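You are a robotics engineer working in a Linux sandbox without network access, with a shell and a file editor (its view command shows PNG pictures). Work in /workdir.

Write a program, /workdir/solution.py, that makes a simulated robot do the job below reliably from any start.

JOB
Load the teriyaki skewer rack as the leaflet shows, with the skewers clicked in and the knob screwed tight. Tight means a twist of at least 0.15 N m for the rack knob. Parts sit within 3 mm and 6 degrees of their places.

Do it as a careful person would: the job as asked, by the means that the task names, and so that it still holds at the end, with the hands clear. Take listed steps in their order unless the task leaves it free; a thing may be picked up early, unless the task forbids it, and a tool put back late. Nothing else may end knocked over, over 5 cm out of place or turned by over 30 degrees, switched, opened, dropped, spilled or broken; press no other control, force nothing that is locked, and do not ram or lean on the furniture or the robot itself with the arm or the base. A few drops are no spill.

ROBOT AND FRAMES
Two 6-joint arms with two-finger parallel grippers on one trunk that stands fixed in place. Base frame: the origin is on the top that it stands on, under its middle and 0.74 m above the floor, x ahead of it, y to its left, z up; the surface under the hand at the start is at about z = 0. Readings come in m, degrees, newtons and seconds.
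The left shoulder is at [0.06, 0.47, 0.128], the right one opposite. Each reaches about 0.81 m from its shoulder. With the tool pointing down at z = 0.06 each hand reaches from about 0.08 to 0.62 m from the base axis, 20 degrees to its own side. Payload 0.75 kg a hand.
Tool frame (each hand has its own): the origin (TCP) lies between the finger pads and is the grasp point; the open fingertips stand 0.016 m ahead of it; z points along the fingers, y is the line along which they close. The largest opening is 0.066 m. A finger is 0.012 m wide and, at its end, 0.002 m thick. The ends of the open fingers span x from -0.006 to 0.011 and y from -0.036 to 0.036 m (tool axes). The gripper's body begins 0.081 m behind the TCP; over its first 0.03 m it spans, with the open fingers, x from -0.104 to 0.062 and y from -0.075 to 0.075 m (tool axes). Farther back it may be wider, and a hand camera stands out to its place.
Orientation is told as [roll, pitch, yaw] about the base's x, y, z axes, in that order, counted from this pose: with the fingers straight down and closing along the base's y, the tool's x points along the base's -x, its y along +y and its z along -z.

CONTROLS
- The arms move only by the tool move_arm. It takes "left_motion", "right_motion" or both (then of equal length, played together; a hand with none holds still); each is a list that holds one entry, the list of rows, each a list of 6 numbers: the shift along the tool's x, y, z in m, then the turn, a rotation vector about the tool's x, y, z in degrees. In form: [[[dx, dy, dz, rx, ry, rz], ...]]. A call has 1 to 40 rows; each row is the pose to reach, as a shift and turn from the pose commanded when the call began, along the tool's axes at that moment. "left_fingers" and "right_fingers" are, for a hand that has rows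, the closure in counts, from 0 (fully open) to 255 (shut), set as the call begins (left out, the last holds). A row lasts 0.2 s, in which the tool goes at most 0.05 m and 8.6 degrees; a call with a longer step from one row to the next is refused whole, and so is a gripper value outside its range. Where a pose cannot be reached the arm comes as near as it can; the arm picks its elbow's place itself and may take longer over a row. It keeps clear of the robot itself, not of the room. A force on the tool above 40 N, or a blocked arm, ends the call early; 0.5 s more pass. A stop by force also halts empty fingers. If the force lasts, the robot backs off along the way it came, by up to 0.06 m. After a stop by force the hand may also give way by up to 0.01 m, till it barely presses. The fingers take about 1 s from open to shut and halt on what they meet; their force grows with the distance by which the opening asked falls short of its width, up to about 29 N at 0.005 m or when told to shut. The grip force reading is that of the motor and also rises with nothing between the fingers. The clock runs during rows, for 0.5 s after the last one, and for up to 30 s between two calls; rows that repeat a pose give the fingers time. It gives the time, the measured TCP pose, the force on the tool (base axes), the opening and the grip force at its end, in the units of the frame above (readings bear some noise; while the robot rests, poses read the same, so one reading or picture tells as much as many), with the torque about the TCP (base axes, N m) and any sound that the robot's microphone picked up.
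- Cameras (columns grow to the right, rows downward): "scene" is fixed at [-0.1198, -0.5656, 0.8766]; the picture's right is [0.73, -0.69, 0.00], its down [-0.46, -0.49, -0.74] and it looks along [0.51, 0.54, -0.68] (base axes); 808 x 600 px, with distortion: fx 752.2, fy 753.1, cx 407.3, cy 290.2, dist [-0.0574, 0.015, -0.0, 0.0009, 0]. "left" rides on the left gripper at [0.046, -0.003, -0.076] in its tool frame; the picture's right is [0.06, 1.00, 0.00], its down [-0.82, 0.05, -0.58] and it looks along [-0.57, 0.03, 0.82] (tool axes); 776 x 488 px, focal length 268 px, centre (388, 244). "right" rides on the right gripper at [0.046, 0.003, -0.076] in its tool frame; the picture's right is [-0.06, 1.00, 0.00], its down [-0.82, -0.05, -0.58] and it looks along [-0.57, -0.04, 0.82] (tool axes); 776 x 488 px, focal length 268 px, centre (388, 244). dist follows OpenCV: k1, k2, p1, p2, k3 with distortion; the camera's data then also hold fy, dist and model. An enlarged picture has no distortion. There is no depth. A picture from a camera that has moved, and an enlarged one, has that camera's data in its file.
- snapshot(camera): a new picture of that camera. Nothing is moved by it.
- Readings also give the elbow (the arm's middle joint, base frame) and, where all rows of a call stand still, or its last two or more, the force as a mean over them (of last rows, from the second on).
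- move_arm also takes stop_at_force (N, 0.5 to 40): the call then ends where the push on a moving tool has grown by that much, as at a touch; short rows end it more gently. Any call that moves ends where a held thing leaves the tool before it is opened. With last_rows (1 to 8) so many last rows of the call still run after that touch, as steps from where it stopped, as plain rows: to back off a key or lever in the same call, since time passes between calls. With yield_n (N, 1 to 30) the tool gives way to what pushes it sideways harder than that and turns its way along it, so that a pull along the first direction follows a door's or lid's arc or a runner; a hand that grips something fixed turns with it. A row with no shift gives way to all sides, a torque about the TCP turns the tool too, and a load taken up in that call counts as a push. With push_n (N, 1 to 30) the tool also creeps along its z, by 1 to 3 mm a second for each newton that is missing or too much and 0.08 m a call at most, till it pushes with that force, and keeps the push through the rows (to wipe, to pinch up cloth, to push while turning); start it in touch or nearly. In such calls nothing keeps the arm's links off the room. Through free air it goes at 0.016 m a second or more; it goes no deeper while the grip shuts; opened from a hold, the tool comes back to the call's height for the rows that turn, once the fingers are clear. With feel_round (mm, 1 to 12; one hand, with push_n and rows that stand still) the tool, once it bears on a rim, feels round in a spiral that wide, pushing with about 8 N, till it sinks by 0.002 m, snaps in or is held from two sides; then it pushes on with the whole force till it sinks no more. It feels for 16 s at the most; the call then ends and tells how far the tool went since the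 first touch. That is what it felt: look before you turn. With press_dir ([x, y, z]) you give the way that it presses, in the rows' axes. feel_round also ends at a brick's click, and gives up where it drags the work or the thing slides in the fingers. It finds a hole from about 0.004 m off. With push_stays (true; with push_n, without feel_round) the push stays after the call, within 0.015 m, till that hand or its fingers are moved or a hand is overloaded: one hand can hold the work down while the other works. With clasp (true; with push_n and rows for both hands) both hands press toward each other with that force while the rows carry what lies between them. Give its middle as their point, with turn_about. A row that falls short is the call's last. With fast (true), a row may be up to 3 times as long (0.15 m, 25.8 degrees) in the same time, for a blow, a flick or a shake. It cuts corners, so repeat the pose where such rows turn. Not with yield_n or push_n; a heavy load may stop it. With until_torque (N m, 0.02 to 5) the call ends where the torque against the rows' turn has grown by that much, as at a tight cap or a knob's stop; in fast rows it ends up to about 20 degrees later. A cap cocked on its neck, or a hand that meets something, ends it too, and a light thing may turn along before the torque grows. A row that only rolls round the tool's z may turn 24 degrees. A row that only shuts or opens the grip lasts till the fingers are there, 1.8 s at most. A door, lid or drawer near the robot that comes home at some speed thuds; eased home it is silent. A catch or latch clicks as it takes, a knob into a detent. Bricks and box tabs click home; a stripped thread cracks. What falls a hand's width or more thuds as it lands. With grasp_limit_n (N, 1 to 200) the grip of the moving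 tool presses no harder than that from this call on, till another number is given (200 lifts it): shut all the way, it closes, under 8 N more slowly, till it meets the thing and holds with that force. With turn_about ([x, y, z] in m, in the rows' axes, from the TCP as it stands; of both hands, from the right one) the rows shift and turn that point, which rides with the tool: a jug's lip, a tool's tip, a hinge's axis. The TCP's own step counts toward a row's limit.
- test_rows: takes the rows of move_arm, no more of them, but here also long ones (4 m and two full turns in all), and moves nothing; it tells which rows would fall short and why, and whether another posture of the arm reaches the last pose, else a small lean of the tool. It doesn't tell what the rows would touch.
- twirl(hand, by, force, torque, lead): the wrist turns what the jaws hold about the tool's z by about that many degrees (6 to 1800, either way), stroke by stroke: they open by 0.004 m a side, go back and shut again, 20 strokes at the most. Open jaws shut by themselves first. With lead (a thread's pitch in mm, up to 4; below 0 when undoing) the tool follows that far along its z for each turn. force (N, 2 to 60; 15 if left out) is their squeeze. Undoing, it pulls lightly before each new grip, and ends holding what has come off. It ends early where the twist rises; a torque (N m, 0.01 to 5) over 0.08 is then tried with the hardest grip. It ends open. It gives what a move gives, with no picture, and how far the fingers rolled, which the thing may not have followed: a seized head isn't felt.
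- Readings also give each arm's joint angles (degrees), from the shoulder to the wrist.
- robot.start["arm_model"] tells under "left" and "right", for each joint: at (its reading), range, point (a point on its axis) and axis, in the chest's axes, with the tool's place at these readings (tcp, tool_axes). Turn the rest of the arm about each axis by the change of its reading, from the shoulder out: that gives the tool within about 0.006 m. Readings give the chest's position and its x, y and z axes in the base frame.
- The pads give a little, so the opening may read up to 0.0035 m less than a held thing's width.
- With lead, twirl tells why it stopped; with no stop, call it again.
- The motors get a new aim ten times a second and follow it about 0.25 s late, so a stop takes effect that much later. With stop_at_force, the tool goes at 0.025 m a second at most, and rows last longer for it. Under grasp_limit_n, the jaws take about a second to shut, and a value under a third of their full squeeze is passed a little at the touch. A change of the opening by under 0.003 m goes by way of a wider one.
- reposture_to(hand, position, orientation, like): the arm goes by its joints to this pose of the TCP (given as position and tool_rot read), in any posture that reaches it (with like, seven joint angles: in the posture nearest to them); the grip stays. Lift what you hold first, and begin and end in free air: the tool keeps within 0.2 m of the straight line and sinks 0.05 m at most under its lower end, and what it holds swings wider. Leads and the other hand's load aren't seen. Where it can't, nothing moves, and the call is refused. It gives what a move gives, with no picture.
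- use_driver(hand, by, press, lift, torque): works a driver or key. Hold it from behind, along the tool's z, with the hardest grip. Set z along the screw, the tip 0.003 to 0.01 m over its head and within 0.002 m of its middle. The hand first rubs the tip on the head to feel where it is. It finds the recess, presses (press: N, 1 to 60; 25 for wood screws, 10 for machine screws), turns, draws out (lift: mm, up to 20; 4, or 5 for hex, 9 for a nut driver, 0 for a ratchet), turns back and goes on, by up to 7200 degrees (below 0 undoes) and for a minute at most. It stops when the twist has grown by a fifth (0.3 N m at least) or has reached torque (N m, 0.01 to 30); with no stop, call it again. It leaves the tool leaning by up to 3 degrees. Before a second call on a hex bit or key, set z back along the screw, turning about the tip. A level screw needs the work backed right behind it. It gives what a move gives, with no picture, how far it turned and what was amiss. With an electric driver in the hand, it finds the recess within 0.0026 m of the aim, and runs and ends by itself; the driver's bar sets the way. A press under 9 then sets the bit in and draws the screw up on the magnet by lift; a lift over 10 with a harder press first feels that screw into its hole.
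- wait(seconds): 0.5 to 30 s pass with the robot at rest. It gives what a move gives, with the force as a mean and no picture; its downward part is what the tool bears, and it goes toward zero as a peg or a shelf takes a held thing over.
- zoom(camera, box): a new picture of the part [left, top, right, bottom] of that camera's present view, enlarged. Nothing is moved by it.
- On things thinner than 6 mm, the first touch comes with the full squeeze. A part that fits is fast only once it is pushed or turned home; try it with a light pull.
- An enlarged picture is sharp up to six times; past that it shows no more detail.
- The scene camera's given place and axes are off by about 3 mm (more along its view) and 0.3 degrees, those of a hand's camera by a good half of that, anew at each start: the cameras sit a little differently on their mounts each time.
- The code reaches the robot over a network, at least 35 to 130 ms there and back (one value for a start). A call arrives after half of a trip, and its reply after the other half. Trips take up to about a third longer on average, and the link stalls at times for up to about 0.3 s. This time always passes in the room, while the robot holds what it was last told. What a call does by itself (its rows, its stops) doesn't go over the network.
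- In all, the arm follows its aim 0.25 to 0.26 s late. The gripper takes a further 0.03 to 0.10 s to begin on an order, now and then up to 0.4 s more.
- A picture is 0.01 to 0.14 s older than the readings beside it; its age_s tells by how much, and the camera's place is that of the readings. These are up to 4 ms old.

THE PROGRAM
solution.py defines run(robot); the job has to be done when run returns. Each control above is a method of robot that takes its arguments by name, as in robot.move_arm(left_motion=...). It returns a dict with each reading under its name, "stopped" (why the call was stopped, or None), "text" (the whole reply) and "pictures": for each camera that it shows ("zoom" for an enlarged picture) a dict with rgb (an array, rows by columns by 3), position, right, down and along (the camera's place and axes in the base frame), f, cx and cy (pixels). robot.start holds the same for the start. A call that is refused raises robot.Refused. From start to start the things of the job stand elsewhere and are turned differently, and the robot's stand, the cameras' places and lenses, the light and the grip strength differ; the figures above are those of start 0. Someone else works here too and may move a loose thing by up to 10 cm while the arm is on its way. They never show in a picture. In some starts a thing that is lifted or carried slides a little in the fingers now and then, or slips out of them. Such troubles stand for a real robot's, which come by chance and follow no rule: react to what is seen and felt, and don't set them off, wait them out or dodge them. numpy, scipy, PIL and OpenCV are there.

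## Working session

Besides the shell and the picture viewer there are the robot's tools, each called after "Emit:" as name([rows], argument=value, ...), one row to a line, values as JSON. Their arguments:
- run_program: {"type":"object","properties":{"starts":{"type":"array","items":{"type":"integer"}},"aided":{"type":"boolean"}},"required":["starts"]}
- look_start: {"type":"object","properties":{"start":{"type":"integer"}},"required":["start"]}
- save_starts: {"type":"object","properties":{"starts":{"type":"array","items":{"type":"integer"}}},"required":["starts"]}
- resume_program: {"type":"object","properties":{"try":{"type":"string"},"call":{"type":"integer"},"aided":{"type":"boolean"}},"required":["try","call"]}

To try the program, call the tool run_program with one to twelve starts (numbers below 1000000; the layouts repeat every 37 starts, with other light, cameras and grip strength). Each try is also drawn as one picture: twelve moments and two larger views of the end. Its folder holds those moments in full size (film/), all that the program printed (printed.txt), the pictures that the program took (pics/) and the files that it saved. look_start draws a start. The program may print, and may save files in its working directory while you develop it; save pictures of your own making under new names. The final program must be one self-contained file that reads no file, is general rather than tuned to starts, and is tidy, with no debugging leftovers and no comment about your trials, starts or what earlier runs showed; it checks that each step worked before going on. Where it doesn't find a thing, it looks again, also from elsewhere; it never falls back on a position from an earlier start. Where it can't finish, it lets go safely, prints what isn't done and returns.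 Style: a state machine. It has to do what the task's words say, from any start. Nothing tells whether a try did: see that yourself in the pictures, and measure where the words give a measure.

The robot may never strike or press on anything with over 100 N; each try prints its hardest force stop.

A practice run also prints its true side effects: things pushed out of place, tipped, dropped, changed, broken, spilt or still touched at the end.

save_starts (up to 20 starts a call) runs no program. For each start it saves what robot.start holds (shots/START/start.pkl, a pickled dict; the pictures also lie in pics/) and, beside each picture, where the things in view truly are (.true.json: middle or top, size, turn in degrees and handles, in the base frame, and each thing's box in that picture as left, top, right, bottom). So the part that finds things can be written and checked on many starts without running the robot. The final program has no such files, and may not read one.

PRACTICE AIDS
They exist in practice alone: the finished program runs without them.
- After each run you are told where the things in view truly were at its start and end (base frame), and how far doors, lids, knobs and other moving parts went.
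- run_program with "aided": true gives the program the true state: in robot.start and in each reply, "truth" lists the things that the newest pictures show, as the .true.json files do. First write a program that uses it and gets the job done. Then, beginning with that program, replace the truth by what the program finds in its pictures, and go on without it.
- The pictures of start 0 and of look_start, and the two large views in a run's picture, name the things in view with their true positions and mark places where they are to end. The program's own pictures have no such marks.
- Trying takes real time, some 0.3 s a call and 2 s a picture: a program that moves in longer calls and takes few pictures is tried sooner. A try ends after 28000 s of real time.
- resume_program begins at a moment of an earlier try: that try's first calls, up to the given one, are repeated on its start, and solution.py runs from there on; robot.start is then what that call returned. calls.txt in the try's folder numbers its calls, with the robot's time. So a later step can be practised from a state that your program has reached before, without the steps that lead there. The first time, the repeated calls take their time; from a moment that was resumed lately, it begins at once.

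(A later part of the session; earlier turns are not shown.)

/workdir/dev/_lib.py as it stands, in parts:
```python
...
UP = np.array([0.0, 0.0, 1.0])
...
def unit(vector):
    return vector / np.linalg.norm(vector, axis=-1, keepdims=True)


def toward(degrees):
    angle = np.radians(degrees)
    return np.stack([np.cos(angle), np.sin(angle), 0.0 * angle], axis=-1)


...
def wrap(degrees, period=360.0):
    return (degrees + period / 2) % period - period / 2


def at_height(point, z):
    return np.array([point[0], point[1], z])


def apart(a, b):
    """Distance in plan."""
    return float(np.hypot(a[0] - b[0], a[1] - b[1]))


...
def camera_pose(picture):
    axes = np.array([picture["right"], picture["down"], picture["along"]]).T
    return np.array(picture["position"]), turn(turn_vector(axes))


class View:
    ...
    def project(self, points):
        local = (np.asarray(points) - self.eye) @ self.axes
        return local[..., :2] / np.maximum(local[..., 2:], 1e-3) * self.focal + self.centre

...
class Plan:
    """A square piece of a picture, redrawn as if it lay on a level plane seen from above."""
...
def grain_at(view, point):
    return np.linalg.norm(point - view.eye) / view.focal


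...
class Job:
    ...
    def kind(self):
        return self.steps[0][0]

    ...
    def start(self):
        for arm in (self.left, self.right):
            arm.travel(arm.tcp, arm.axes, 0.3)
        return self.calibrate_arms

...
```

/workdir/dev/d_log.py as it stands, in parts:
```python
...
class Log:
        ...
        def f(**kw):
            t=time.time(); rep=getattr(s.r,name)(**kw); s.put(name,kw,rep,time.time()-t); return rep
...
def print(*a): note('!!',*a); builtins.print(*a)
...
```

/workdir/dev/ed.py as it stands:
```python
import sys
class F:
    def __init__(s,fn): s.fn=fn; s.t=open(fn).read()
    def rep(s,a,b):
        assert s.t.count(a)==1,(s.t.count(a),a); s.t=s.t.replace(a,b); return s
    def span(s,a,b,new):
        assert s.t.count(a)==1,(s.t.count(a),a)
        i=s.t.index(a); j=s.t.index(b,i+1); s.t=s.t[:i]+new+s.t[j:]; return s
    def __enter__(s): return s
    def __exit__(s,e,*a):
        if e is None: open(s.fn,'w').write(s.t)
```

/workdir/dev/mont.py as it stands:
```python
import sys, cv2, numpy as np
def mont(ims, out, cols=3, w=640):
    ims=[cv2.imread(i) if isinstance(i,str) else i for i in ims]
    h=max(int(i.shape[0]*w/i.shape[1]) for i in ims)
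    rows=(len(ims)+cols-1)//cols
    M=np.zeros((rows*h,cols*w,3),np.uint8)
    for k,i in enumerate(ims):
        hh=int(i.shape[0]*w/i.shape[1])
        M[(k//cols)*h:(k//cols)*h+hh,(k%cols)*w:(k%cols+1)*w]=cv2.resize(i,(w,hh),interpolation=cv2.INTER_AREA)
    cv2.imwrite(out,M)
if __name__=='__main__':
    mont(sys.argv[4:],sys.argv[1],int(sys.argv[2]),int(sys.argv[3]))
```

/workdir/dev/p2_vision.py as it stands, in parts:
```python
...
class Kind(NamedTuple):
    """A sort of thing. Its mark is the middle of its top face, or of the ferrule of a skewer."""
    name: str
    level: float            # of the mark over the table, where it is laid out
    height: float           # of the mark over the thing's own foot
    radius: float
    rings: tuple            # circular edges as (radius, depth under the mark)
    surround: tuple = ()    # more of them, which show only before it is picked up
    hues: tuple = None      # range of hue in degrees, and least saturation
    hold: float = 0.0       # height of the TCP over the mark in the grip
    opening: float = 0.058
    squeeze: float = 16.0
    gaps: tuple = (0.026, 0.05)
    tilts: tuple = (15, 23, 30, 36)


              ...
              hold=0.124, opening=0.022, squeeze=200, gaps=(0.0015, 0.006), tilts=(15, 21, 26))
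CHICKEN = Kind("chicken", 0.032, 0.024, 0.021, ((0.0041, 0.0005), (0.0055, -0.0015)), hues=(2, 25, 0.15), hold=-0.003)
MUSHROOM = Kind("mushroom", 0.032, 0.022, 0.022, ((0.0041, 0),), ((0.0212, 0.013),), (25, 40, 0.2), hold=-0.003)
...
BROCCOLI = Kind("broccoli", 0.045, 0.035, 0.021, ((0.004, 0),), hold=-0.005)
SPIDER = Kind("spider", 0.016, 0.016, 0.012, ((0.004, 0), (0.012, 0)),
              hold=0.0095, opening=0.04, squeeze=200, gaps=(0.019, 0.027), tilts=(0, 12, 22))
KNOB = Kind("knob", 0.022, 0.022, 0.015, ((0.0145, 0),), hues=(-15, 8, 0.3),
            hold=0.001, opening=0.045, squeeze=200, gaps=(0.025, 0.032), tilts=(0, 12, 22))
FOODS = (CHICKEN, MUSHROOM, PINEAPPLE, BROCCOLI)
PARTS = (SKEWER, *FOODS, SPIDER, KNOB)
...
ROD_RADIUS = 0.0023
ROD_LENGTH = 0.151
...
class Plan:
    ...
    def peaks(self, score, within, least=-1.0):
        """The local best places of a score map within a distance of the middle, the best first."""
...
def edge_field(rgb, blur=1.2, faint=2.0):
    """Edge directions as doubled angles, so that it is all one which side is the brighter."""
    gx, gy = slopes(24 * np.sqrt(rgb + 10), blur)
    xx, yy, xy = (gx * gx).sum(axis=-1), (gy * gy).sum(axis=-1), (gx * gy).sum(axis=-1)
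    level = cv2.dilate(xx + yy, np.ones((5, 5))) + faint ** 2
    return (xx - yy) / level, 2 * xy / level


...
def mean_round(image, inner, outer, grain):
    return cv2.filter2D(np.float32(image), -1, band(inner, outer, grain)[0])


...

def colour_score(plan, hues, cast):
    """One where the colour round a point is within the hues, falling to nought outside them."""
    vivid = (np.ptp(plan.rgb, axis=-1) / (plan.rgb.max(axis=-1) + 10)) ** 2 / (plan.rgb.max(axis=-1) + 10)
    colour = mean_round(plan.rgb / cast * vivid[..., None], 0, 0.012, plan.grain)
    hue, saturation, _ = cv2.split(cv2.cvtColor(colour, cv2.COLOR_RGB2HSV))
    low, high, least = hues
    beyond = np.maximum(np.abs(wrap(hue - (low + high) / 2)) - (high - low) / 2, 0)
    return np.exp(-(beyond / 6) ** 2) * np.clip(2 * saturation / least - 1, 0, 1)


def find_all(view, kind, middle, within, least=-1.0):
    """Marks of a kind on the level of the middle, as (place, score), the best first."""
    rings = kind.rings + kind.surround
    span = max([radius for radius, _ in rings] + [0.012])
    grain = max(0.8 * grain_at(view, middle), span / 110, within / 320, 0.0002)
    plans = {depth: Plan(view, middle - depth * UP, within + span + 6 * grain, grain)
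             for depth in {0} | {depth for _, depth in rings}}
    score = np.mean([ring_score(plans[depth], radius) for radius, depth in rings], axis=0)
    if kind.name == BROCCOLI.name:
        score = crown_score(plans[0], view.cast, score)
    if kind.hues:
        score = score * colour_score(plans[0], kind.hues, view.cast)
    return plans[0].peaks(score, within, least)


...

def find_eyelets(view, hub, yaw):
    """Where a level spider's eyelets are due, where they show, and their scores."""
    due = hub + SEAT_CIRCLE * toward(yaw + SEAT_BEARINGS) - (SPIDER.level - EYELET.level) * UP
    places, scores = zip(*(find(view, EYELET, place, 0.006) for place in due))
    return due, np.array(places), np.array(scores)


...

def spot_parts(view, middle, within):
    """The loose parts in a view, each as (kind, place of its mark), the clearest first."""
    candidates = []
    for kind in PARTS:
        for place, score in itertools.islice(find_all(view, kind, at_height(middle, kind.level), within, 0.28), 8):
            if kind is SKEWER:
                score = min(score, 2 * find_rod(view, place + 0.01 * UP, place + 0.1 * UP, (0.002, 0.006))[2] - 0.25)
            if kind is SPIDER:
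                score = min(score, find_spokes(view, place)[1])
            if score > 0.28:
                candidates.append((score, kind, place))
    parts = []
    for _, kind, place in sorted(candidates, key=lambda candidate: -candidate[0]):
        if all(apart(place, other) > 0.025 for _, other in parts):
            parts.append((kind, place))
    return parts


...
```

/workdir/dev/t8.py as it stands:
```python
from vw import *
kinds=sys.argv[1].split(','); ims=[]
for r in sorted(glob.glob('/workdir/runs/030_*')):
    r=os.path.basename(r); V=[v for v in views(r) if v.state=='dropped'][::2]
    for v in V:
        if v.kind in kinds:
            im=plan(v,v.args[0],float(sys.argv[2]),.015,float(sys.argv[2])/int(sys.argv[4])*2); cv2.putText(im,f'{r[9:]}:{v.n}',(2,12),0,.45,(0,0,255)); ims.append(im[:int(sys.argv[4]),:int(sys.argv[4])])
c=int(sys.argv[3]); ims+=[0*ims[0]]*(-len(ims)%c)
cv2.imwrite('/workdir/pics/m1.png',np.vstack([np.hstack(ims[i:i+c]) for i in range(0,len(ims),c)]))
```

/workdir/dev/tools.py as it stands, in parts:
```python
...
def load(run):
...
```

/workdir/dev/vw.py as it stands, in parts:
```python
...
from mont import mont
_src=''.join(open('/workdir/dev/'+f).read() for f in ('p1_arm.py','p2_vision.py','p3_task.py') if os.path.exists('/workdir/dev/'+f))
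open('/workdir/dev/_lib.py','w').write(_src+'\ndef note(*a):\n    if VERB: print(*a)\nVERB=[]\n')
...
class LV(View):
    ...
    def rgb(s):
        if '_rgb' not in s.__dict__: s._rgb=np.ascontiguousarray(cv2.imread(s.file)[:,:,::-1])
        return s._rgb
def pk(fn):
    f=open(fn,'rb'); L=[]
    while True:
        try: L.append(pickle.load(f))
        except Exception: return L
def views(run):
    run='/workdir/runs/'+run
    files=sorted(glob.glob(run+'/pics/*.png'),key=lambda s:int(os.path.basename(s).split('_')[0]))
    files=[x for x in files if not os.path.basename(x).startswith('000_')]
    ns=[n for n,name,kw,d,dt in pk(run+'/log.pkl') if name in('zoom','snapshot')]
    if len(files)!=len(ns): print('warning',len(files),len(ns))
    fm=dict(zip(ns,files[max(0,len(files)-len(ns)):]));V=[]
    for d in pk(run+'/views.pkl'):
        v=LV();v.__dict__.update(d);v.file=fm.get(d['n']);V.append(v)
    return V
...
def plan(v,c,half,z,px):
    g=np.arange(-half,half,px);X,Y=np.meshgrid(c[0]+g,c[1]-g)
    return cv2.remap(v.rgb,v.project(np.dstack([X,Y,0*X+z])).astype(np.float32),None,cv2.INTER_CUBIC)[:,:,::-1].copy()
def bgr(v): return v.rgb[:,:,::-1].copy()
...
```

View /workdir/pics/m1.png

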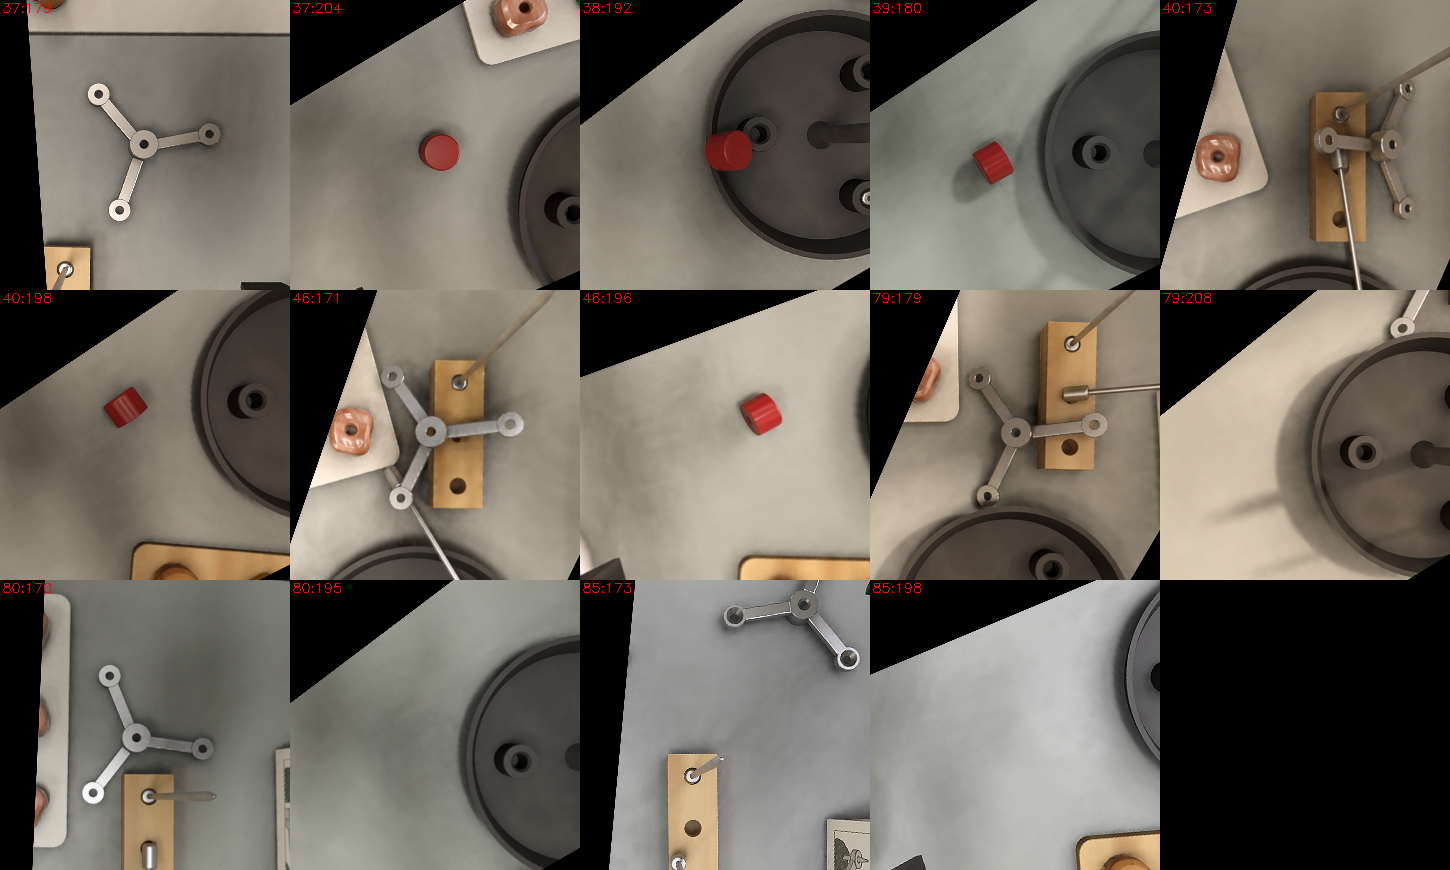

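```bash
cd /workdir/dev && cat > t9.py <<'E'
from vw import *
ims=[];D=[]
for r in sorted(glob.glob('/workdir/runs/030_*')):
    L={n:d for n,name,kw,d,dt in pk(r+'/log.pkl')}; r=os.path.basename(r); V=[v for v in views(r) if v.state=='dropped']; done=[]
    for v,w in zip(V[::2],V[1::2]):
        for t in L[v.n].get('truth') or []:
            if 'centre' in t and t['name'][:4] in('chic','mush','pine','broc') and (t['tilt']>10) and apart(t['centre'],v.args[0])<.13 and all(apart(t['centre'],p)>.004 for p in done):
                done.append(t['centre']); D.append((t['name'][:4],t['tilt'],r,v,np.array(t['centre'])))
for name,tilt,r,v,c in sorted(D,key=lambda d:d[:2]):
    im=plan(v,c,.036,c[2],.0005)[:144,:144]; cv2.putText(im,f'{r[9:]}:{v.n} t{tilt}',(2,12),0,.42,(255,0,0)); ims.append(im)
c=10; ims+=[0*ims[0]]*(-len(ims)%c)
cv2.imwrite('/workdir/pics/m2.png',np.vstack([np.hstack(ims[i:i+c]) for i in range(0,len(ims),c)]))
E
python t9.py; python t8.py skewer 0.17 5 290
```

```text
(no output)
```

View /workdir/pics/m2.png

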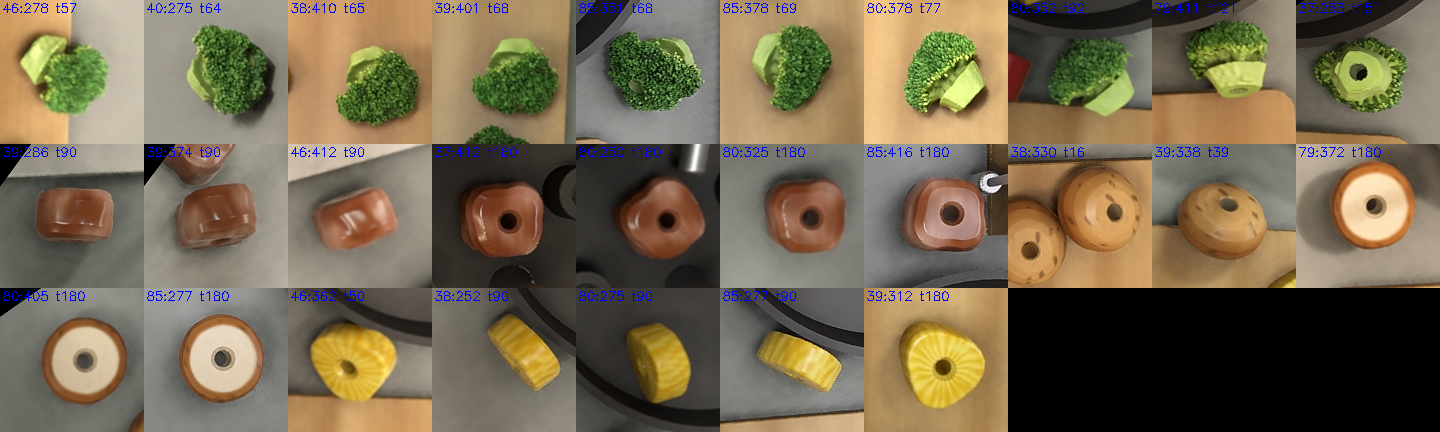

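View /workdir/pics/m1.png

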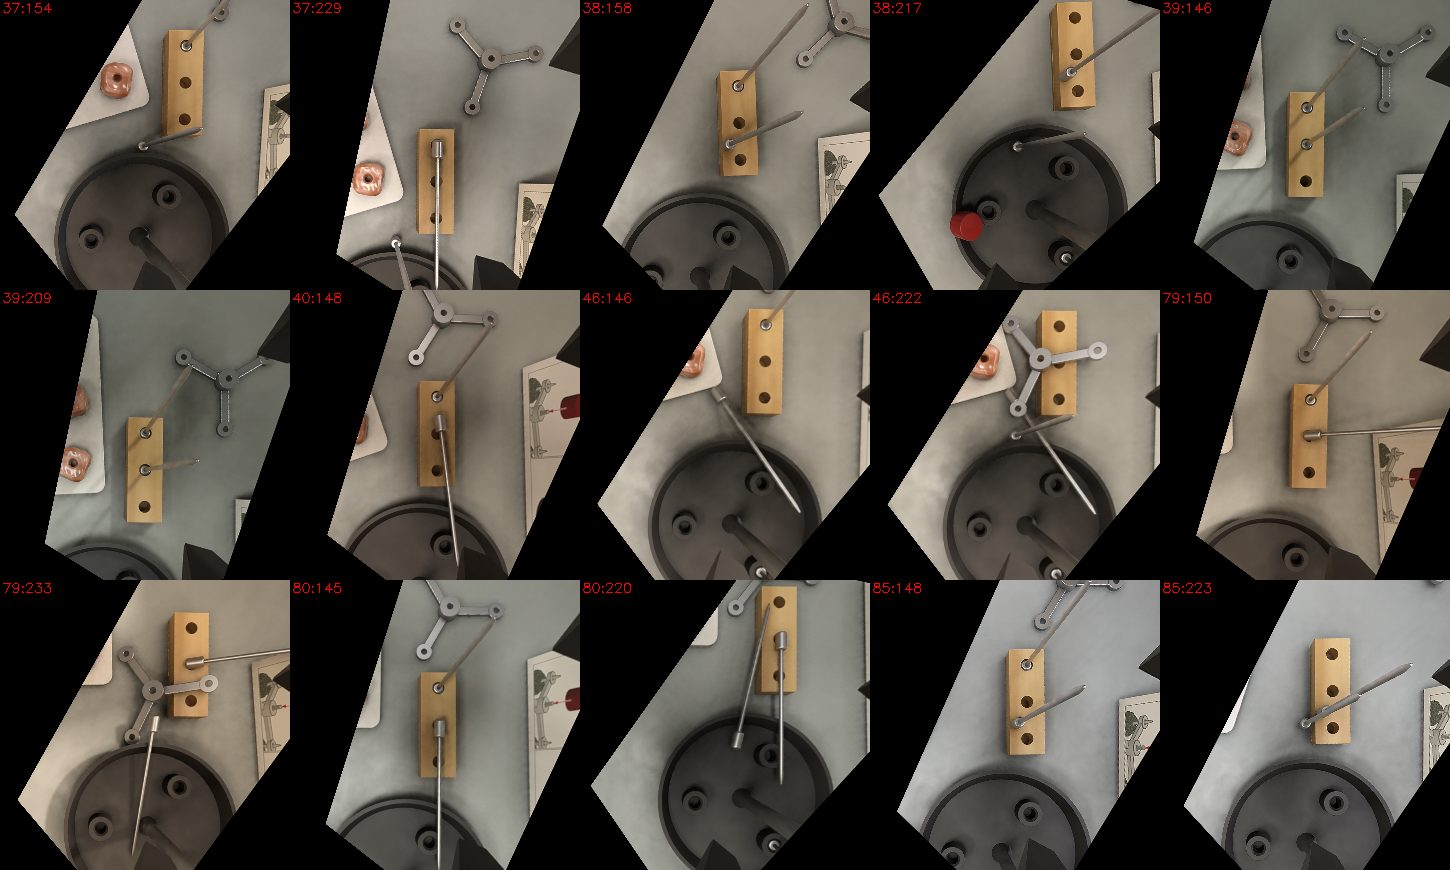

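```bash
cd /workdir/dev && cat > t10.py <<'E'
from vw import *
D=[]
for r in sorted(glob.glob('/workdir/runs/030_*')):
    L={n:d for n,name,kw,d,dt in pk(r+'/log.pkl')}; r=os.path.basename(r); best={}
    for v in views(r):
        for t in L[v.n].get('truth') or []:
            if 'centre' in t and t['name'][:4] in('chic','pine') and t['tilt'] in(0,90,180):
                c=np.array(t['centre']);p=v.project(c)
                if 100<p[0]<676 and 80<p[1]<400 and np.linalg.norm(c-v.tcp)>.03:
                    k=(t['name'][:4],t['tilt'],r); g=grain_at(v,c)
                    if t['tilt']==0 and v.state!='dropped' and r[-2:] not in('37','80'): continue
                    if k not in best or g<best[k][0]: best[k]=(g,v,c,t['size'])
    D+=[(k,)+x for k,x in best.items() if k[1] or r[-2:] in('37','80','85','39')]
ims=[]
for k,g,v,c,s in sorted(D,key=lambda d:d[0]):
    im=plan(v,c,.032,c[2]+.008,.064/200)[:200,:200]; cv2.putText(im,f'{k[2][9:]}:{v.n} t{k[1]}',(2,12),0,.42,(255,0,0)); ims.append(im); S=s
    if k[1]==180: print(k,s)
c=7; ims+=[0*ims[0]]*(-len(ims)%c)
cv2.imwrite('/workdir/pics/m2.png',np.vstack([np.hstack(ims[i:i+c]) for i in range(0,len(ims),c)]))
E
python t10.py
```

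```text
('chic', 180, '030_start37') [0.038, 0.035, 0.024]
('chic', 180, '030_start80') [0.038, 0.035, 0.024]
('chic', 180, '030_start85') [0.038, 0.035, 0.024]
('pine', 180, '030_start39') [0.038, 0.038, 0.016]
```

View /workdir/pics/m2.png

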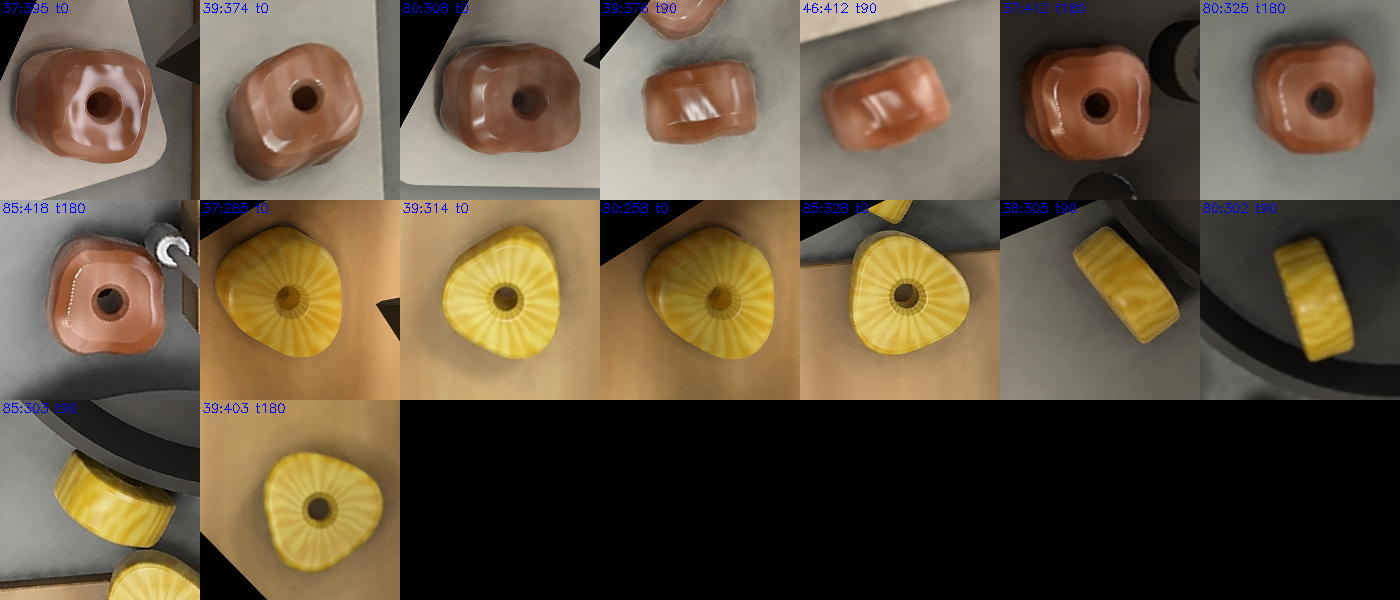

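```bash
cd /workdir/dev && cat > t11.py <<'E'
from vw import *
ims=[]
for s in (0,1,2,3,5,6,8,11):
    p=pickle.load(open(f'/workdir/shots/{s}/start.pkl','rb'))['pictures']['scene']
    eye,ax=camera_pose(p);K=np.array([[p['f'],0,p['cx']],[0,p.get('fy',p['f']),p['cy']],[0,0,1]]);D=np.array(p.get('dist',[0]*5),float)
    def ray(u): return ax@np.r_[cv2.undistortPoints(np.array([[u]],float),K,D)[0,0],1]
    if s==0:
        for b,t in(((493,368),(579,200)),((330,262),(390,91)),((586,392),(672,226))):
            r=ray(b);B=eye-r*eye[2]/r[2];r=ray(t);print(B,eye+r*(B[1]-eye[1])/r[1])
    X,Y=np.meshgrid(np.arange(0,.66,.002),np.arange(.66,-.36,-.002))
    px=cv2.projectPoints((np.dstack([X,Y,0*X]).reshape(-1,3)-eye)@ax,np.zeros(3),np.zeros(3),K,D)[0].reshape(X.shape+(2,)).astype(np.float32)
    im=cv2.remap(np.asarray(p['rgb']),px,None,cv2.INTER_LINEAR)[:,:,::-1].copy()
    for x in range(0,330,50):
        for y in range(30,510,50): cv2.circle(im,(x,y),2 if y==330 else 1,(255,0,0),-1)
    ims.append(im)
mont(ims,'/workdir/pics/m1.png',4,330)
E
python t11.py
```

```text
[ 0.51 -0.09  0.  ] [ 0.67 -0.09  0.24]
[0.49 0.28 0.  ] [0.64 0.28 0.28]
[ 0.58 -0.22  0.  ] [ 0.71 -0.22  0.25]
```

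View /workdir/pics/m1.png

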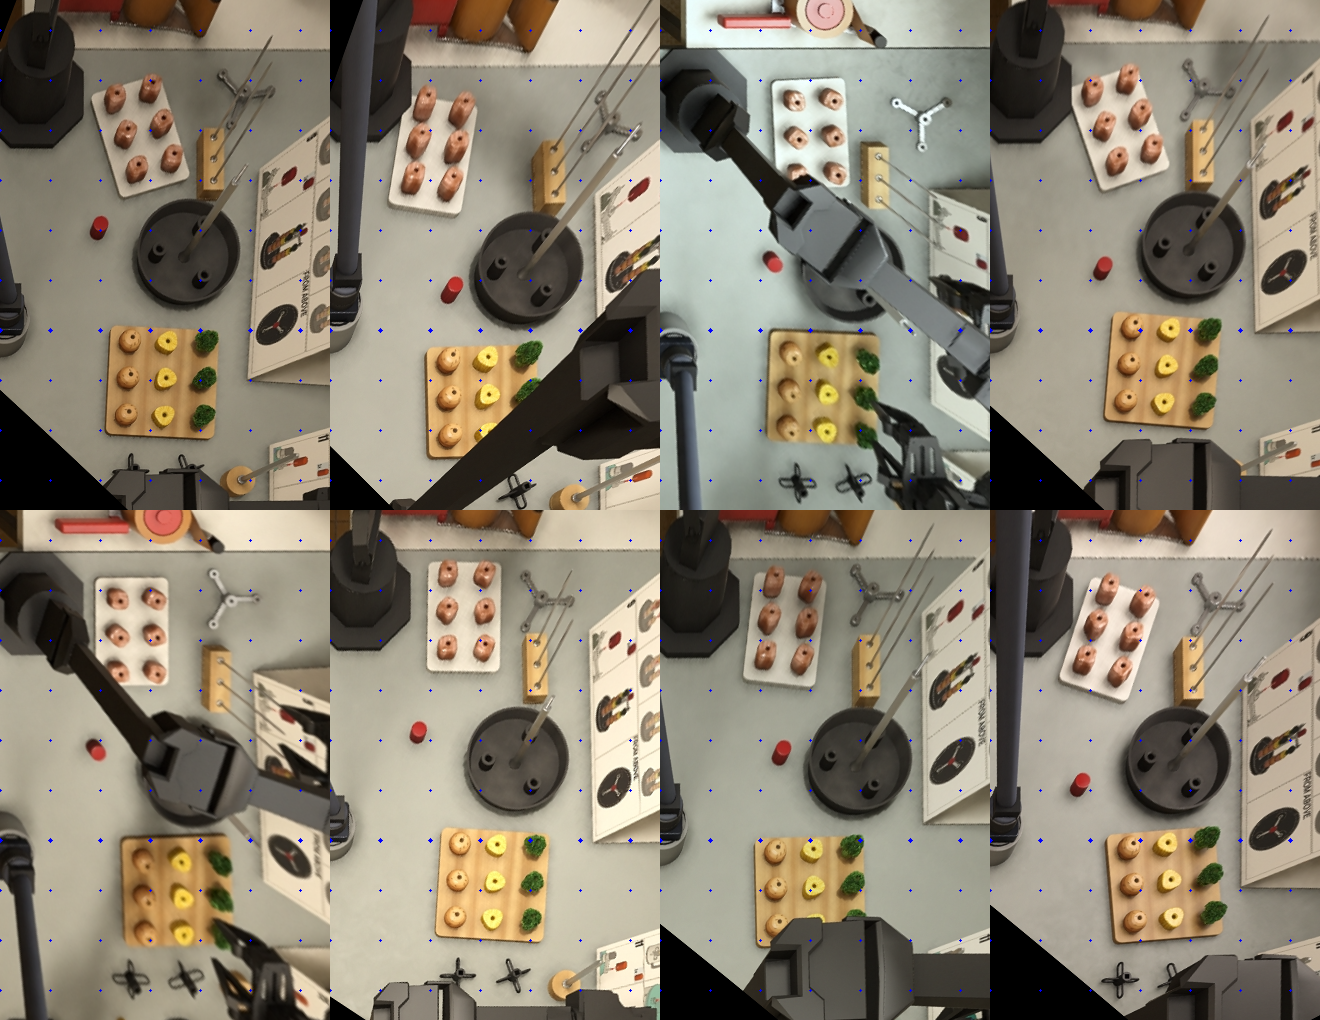

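```bash
cd /workdir/dev && cat > t12.py <<'E'
from vw import *
C=[]
for r in sorted(glob.glob('/workdir/runs/030_*')):
    L={n:d for n,name,kw,d,dt in pk(r+'/log.pkl')}; r=os.path.basename(r); A=views(r); V=[i for i,v in enumerate(A) if v.state=='dropped']
    for i in V[::2]:
        v=A[i]
        for t in L[v.n].get('truth') or []:
            if 'centre' in t and t['name'][:4] in('chic','mush','pine','broc') and apart(t['centre'],v.args[0])<.11:
                C.append((r,i,t['name'].split()[0],np.array(t['centre']),t['tilt']))
pickle.dump(C,open('fallen.pkl','wb')); print(len(C))
ims=[];H={}
VV={r:views(r) for r in {c[0] for c in C}}
def hsv(v,c,half):
    p=Plan(v,c,half,.0006); return cv2.cvtColor(np.float32(cv2.GaussianBlur(p.rgb,(0,0),1.3)/v.cast),cv2.COLOR_RGB2HSV),p
for r,i,name,c,tilt in C:
    v=VV[r][i]; h,p=hsv(v,c,.036); d=np.hypot(p.x,p.y)
    if tilt==0 or name!='broccoli': H.setdefault(name+('F' if name=='mushroom' and tilt>170 else 'S' if 60<tilt<120 else ''),[]).append(np.percentile(h[(d>.008)&(d<.012)] if tilt%180==0 else h[d<.006],[20,50,80],axis=0))
    if tilt==0 and name=='pineapple' and c[1]<-.06: H.setdefault('board',[]).append(np.percentile(h[(d>.028)&(d<.034)],[20,50,80],axis=0))
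    if name=='broccoli' and tilt>50 and len(ims)<20 and (r,tilt) not in H:
        H[r,tilt]=0
        ims+=[np.uint8(p.rgb[...,::-1]),cv2.applyColorMap(np.uint8(np.clip((h[...,0]-50)*4,0,255)),cv2.COLORMAP_JET)*(h[...,1:2]>.25)]
    if '_rgb' in v.__dict__: del v._rgb
for k,x in H.items():
    if x!=0: x=np.array(x); print(k,len(x),'hue',np.percentile(x[:,0,0],5),np.median(x[:,1,0]),np.percentile(x[:,2,0],95),'sat',np.percentile(x[:,0,1],5).round(2),np.median(x[:,1,1]).round(2),np.percentile(x[:,2,1],95).round(2))
mont(ims,'/workdir/pics/m1.png',10,120)
E
python t12.py
```

```text
201
chicken 36 hue 10.32727541923523 17.09162998199463 22.535286903381348 sat 0.08 0.39 0.67
pineapple 58 hue 33.49287952423096 47.32912635803223 56.3974458694458 sat 0.23 0.61 0.74
board 28 hue 28.068378734588624 33.08222484588623 35.9026912689209 sat 0.3 0.43 0.55
broccoli 31 hue 36.8356689453125 95.6419448852539 102.4617774963379 sat 0.46 0.58 0.66
mushroom 42 hue 26.78750333786011 32.214200019836426 35.82595199584961 sat 0.31 0.5 0.68
pineappleS 10 hue 41.86660884857178 44.33437728881836 51.340122756957996 sat 0.14 0.74 0.82
chickenS 4 hue 11.854280138015747 18.166139602661133 19.33229372024536 sat 0.28 0.62 0.69
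mushroomF 4 hue 30.54005802154541 34.46102046966553 40.65485366821289 sat 0.1 0.18 0.26
```

View /workdir/pics/m1.png

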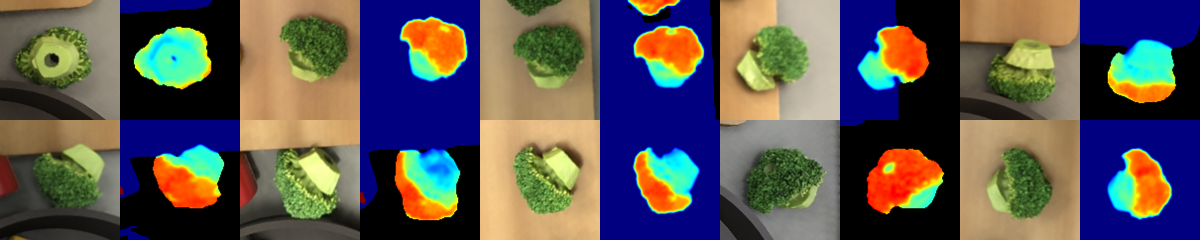

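```bash
cd /workdir/dev && python - <<'E'
from ed import F
with F('p2_vision.py') as f:
    f.rep('''    hold: float = 0.0 ''','''    outline: tuple = ()     # (radius, height) from the foot to the top
    underside: tuple = ()   # hues of the lowest bands of the outline, where they differ
    hold: float = 0.0 ''')
    f.span('CHICKEN = Kind','SPIDER = Kind','''CHICKEN = Kind("chicken", 0.032, 0.024, 0.021, ((0.0041, 0.0005), (0.0055, -0.0015)), (), (2, 24, 0.15),
               ((0.015, 0), (0.0185, 0.005), (0.0185, 0.019), (0.015, 0.024)), hold=-0.003)
MUSHROOM = Kind("mushroom", 0.032, 0.022, 0.022, ((0.0041, 0),), ((0.0212, 0.013),), (25, 40, 0.2),
                ((0.0165, 0), (0.0212, 0.007), (0.0205, 0.013), (0.011, 0.022)), ((20, 55, 0.1),), hold=-0.003)
PINEAPPLE = Kind("pineapple", 0.026, 0.016, 0.021, ((0.0039, 0.0017),), ((0.0058, 0),), (42, 68, 0.12),
                 ((0.019, 0), (0.019, 0.016)), hold=0.0035)
BROCCOLI = Kind("broccoli", 0.045, 0.035, 0.021, ((0.004, 0),), (), (86, 135, 0.25),
                ((0.01, 0), (0.021, 0.019), (0.018, 0.029), (0.009, 0.037)), ((56, 82, 0.2),) * 2, hold=-0.005)
''')
    f.rep('''((0.0145, 0),), hues=(-15, 8, 0.3),
''','''((0.0145, 0),), (), (-15, 8, 0.3), ((0.0148, 0), (0.0148, 0.022)),
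''')
    f.span('def colour_score','def find_all','''def within_hues(rgb, hues, slack):
    """One where a colour is within the hues, falling to nought outside them."""
    hue, saturation, _ = cv2.split(cv2.cvtColor(np.float32(rgb), cv2.COLOR_RGB2HSV))
    low, high, least = hues
    beyond = np.maximum(np.abs(wrap(hue - (low + high) / 2)) - (high - low) / 2, 0)
    return np.exp(-(beyond / slack) ** 2) * np.clip(2 * saturation / least - 1, 0, 1)


def colour_score(plan, hues, cast):
    """How well the colour round each point suits, with little weight on glare."""
    vivid = (np.ptp(plan.rgb, axis=-1) / (plan.rgb.max(axis=-1) + 10)) ** 2 / (plan.rgb.max(axis=-1) + 10)
    return within_hues(mean_round(plan.rgb / cast * vivid[..., None], 0, 0.012, plan.grain), hues, 6)


''')
    f.rep('''def spot_parts(''','''def find_blobs(view, kind, middle, within):
    """Patches of a kind's colour and size, whichever way the part lies."""
    plan = Plan(view, middle, within + 0.04, 0.002)
    suits = np.max([within_hues(plan.rgb / view.cast, hues, 3) for hues in (kind.hues, *kind.underside)], axis=0)
    score = mean_round(suits * plan.seen, 0, 0.013, plan.grain) - mean_round(suits, 0.023, 0.031, plan.grain)
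    return plan.peaks(cv2.GaussianBlur(score, (0, 0), 1.5), within, 0.5)


def skin(kind):
    """Patches of a part's surface round its centre: places, normals times areas, and bands of the outline."""
    outline = np.array([(0, 0), *kind.outline, (0, kind.outline[-1][1])])
    patches = []
    for number, (start, span) in enumerate(zip(outline, np.diff(outline, axis=0))):
        count = int(np.linalg.norm(span) / 0.005) + 1
        for row, angle in itertools.product(range(count), range(0, 360, 20)):
            radius, height = start + (row + 0.5) / count * span
            out = toward(angle + 10 * row)
            patches.append((radius * out + (height - kind.height / 2) * UP,
                            (span[1] * out - span[0] * UP) / count * radius * np.radians(20), number))
    return map(np.array, zip(*patches))


def fit_body(kind, views, guess, hiders):
    """The centre and axis with which a part's shape best covers its colours, and the share covered."""
    places, normals, bands = skin(kind)
    colours, maps = (*kind.underside, kind.hues), []
    for view in views:
        blur, clear = 0.0008 / grain_at(view, guess), np.ones(view.rgb.shape[:2])
        for ball in hiders:
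            cv2.circle(clear, view.project(ball[:3]).astype(int), int(ball[3] / grain_at(view, ball[:3])), 0, -1)
        smooth = cv2.GaussianBlur(view.rgb / view.cast, (0, 0), blur)
        maps.append(np.array([clear * cv2.GaussianBlur(2 * within_hues(smooth, hues, 3) - 1, (0, 0), 1.5 * blur)
                              for hues in colours]))

    def cover(poses):
        across = unit(np.cross(poses[:, 3:], [0.6, 0.8, 1e-3]))
        frames = np.stack([across, np.cross(poses[:, 3:], across), poses[:, 3:]], axis=1)
        points, facing, covered, whole = poses[:, None, :3] + places @ frames, normals @ frames, 0, 0
        for view, layers in zip(views, maps):
            areas = (facing * unit(view.eye - points)).sum(axis=-1).clip(0)
            x, y = np.moveaxis(np.clip(view.project(points) + 0.5, 0, view.size - 1).astype(int), -1, 0)
            covered += (areas * layers[np.minimum(bands, len(layers) - 1), y, x]).sum(axis=1)
            whole += areas.sum(axis=1)
        return covered / len(views), covered / whole

    chance, poses = np.random.default_rng(0), np.tile(np.r_[guess, UP], (30, 1))
    for spread in 0.85 ** np.arange(22):
        steps = spread * chance.normal(size=(210, 6)) * [0.008, 0.008, 0.008, 1.2, 1.2, 1.2]
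        poses = np.r_[poses, np.repeat(poses, 7, axis=0) + steps]
        poses[:, 3:] = unit(poses[:, 3:])
        covered, share = cover(poses)
        best = np.argsort(((poses[:, :3] - guess) ** 2).sum(axis=1) / 8 - 3e-5 * poses[:, 5] - covered)[:30]
        poses = poses[best]
    return poses[0, :3], poses[0, 3:], share[best[0]]


def spot_parts(''')
E
cat > t13.py <<'E'
from vw import *
import time
K={k.name:k for k in PARTS}
C=pickle.load(open('fallen.pkl','rb')); VV={r:views(r) for r in {c[0] for c in C}}; seen=set(); ims=[];S={}
for r,n,c in(('030_start39',180,(.0,-.012)),('030_start40',198,(-.015,.025)),('030_start46',196,(.03,.018)),('030_start38',192,(0,-.005))):
    i=[i for i,v in enumerate(VV[r]) if v.n==n][0]; C.append((r,i,'knob',VV[r][i].args[0]+np.r_[c,0],90))
for r,i,name,c,tilt in sorted(C,key=lambda c:(c[2],c[4])):
    key=(r,name,tilt)
    if key in seen: continue
    seen.add(key); V=VV[r][i:i+2]; k=K[name]
    g,sc=next(find_blobs(V[0],k,at_height(c,.025),.03),(at_height(c,.025),0))
    t=time.time(); p,a,s=fit_body(k,V,g,[]); t=time.time()-t
    th=np.degrees(np.arccos(a[2]))
    if tilt==0: S.setdefault(name,[]).append((round(sc,1),round(th),round(float(s),1),round((p-c)[2]*1e3)))
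    else:
        im=plan(V[0],p,.036,p[2],.0005)[:144,:144]; cv2.putText(im,f't{tilt}>{th:.0f} z{(p-c)[2]*1e3:.0f}',(2,12),0,.45,(255,0,0)); cv2.putText(im,f'{sc:.2f} {s:.2f}',(2,140),0,.45,(255,0,0))
        cv2.arrowedLine(im,(72,72),(int(72+a[0]*55),int(72-a[1]*55)),(255,0,255),1); ims.append(im)
    for v in V: del v._rgb
for k in S: print(k,S[k])
print(t)
mont(ims,'/workdir/pics/m1.png',10,144)
E
python t13.py
```

```text
broccoli [(0.9, 27, 0.6, -14), (0.9, 29, 0.6, -10), (0.9, 38, 0.6, -10), (0.9, 27, 0.6, -8), (0.9, 24, 0.6, -11), (0.9, 41, 0.5, -10), (0.9, 22, 0.6, -10), (0.9, 29, 0.6, -9)]
chicken [(0.9, 21, 0.8, -2), (0, 79, -0.9, 3), (0.6, 30, 0.8, 0), (0, 30, 0.9, 0), (0, 33, 0.8, -1), (0, 14, 0.9, -3), (0, 85, 0.9, -4), (0, 13, 1.0, -1)]
mushroom [(0.5, 7, 1.0, -6), (0, 18, 1.0, 2), (0.8, 14, 1.0, -6), (0, 14, 1.0, 4), (0.9, 11, 0.9, -1), (0, 16, 1.0, 3), (0.8, 5, 0.9, 0), (0.5, 19, 1.0, 1)]
pineapple [(0.9, 20, 0.8, -5), (0.9, 25, 0.8, 0), (0.9, 12, 0.8, -3), (0.9, 22, 0.8, -2), (0.9, 16, 0.8, -2), (0.9, 11, 0.8, 0), (0.7, 5, 0.6, 0), (0.9, 6, 0.9, -3)]
0.22446656227111816
```

View /workdir/pics/m1.png

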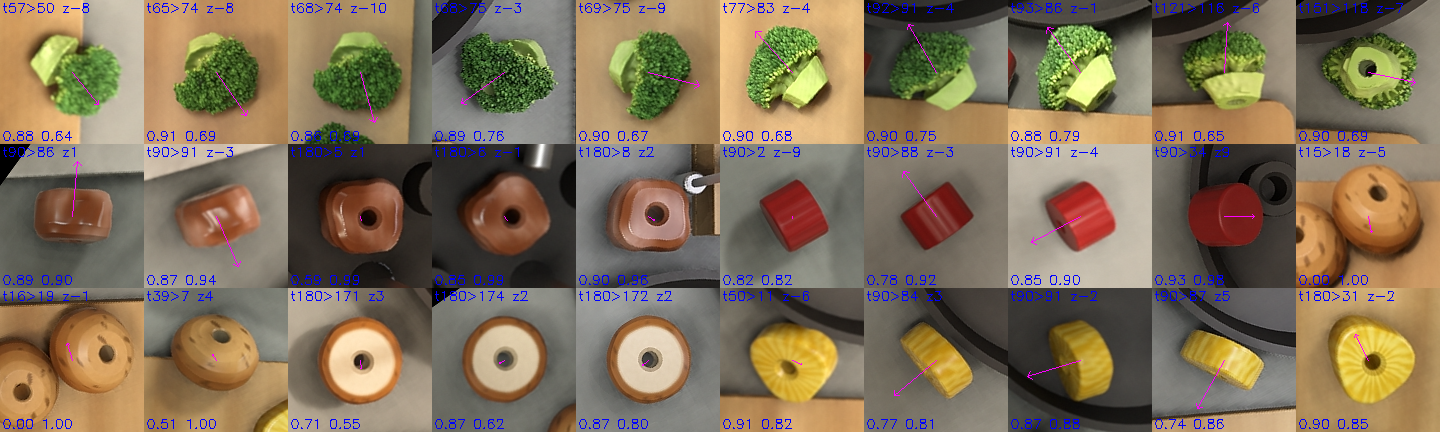

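```bash
cd /workdir/dev && python - <<'E'
from ed import F
with F('p2_vision.py') as f:
    f.rep('''def within_hues(rgb, hues, slack):
    """One where a colour is within the hues, falling to nought outside them."""''','''def within_hues(rgb, hues, slack=1.0):
    """One where a colour is within the hues, falling to nought outside them and toward grey."""''')
    f.rep('np.exp(-(beyond / slack) ** 2) * np.clip(2 * saturation / least - 1, 0, 1)','np.exp(-(beyond / (3 * slack)) ** 2) * np.clip(slack * saturation / least - 1, 0, 1)')
    f.rep('plan.grain), hues, 6)','plan.grain), hues, slack=2.0)')
    f.rep('view.cast, hues, 3)','view.cast, hues)')
    f.rep('(smooth, hues, 3)','(smooth, hues)')
    f.rep('((20, 55, 0.1),)','((20, 55, 0.055),)')
    f.rep('(86, 135, 0.25)','(86, 135, 0.16)')
    f.rep('((56, 82, 0.2),)','((56, 82, 0.12),)')
    f.rep('((0.01, 0), (0.021, 0.019), (0.018, 0.029), (0.009, 0.037))','((0.01, 0), (0.0195, 0.019), (0.017, 0.028), (0.008, 0.036))')
    f.rep('''            areas = (facing * unit(view.eye - points)).sum(axis=-1).clip(0)
''','''            rays = (view.eye - points) / np.linalg.norm(view.eye - guess)
            areas = (facing * rays).sum(axis=-1).clip(0) / np.linalg.norm(rays, axis=-1) ** 3
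''')
    f.rep('''def find_eyelets(''','''def find_flat_skewer(view, middle, within, yaws):
    """The mark of a skewer that lies flat, the bearing of its tip, and the score."""
    plan = Plan(view, middle, within + ROD_LENGTH, 0.0008)
    first, second = (part * plan.seen for part in edge_field(plan.rgb, 0.8))
    grey = np.clip(4 - 8 * cv2.cvtColor(np.float32(plan.rgb / view.cast), cv2.COLOR_RGB2HSV)[..., 1], 0, 1)

    def mean_along(image, start, end, aside):
        mean = cv2.blur(image, (int((end - start) / plan.grain) + 1, 1))
        return np.roll(mean, (-round(aside / plan.grain), -round((start + end) / 2 / plan.grain)), axis=(0, 1))

    best = (middle, 0.0, 0.0)
    for yaw in yaws:
        level = cv2.getRotationMatrix2D((plan.reach, plan.reach), float(yaw), 1)
        cos, sin, _ = np.float32(toward(2 * yaw))
        lengthwise, metal = (cv2.warpAffine(image, level, grey.shape) for image in (-first * cos - second * sin, grey))
        rod, ferrule = (np.minimum(*(mean_along(lengthwise, start, end, side * radius) for side in (-1, 1))).clip(0)
                        for start, end, radius in ((0.004, 0.135, ROD_RADIUS), (-0.016, -0.002, 0.0058)))
        foot = -np.mean([mean_along(lengthwise, -0.018, -0.018, aside) for aside in (-0.003, 0, 0.003)], axis=0)
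        score = np.cbrt(rod * rod * np.sqrt(ferrule * (foot + 0.2).clip(0))) * mean_along(metal, -0.016, 0.135, 0)
        row, column = np.unravel_index(score.argmax(), score.shape)
        if score[row, column] > best[2]:
            mark = middle + plan.x[row, column] * toward(yaw) + plan.y[row, column] * toward(yaw + 90)
            best = (mark, yaw, float(score[row, column]))
    return best


def find_eyelets(''')
E
python t13.py; cat > t14.py <<'E'
from vw import *
import time
ims=[]
for r in sorted(glob.glob('/workdir/runs/030_*')):
    r=os.path.basename(r); V=[v for v in views(r) if v.state=='dropped' and v.kind=='skewer']
    for v in V:
        t=time.time(); m,y,s=find_flat_skewer(v,v.args[0],.03,np.arange(0,360,1.5)); t=time.time()-t
        im=bgr(v); cv2.arrowedLine(im,*[v.project(p).astype(int)+[6,6] for p in (m,m+.15*toward(y))],(255,0,255),2); cv2.putText(im,f'{r[9:]}:{v.n} {s:.2f}',(150,40),0,1.3,(0,0,255),2); ims.append(im[:,144:632])
print(t);mont(ims,'/workdir/pics/m1.png',8,180)
E
python t14.py
```

```text
broccoli [(0.9, 20, 0.7, -7), (0.9, 30, 0.7, -4), (0.9, 34, 0.7, -3), (0.9, 22, 0.7, -4), (0.9, 19, 0.7, -6), (0.9, 35, 0.6, -6), (0.9, 18, 0.7, -5), (0.9, 24, 0.7, -1)]
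chicken [(0.9, 51, 0.6, 1), (0, 77, -1.0, -14), (0.6, 31, 0.6, 4), (0, 38, 0.7, 5), (0, 27, 0.5, 3), (0, 41, 0.7, 3), (0, 81, 0.8, 2), (0, 35, 0.6, 7)]
mushroom [(0.6, 171, 1.0, -8), (0, 19, 1.0, 37), (0.8, 171, 1.0, -6), (0, 162, 1.0, 45), (0.9, 157, 0.9, 0), (0, 159, 1.0, 40), (0.8, 152, 0.9, 0), (0.5, 162, 1.0, 40)]
pineapple [(0.9, 21, 0.8, -2), (0.9, 27, 0.8, 5), (0.9, 16, 0.8, 1), (0.9, 21, 0.8, 1), (0.9, 16, 0.8, 1), (0.9, 18, 0.7, 3), (0, 10, 0.4, 4), (0.9, 10, 0.9, 3)]
0.25870800018310547
1.427004337310791
```

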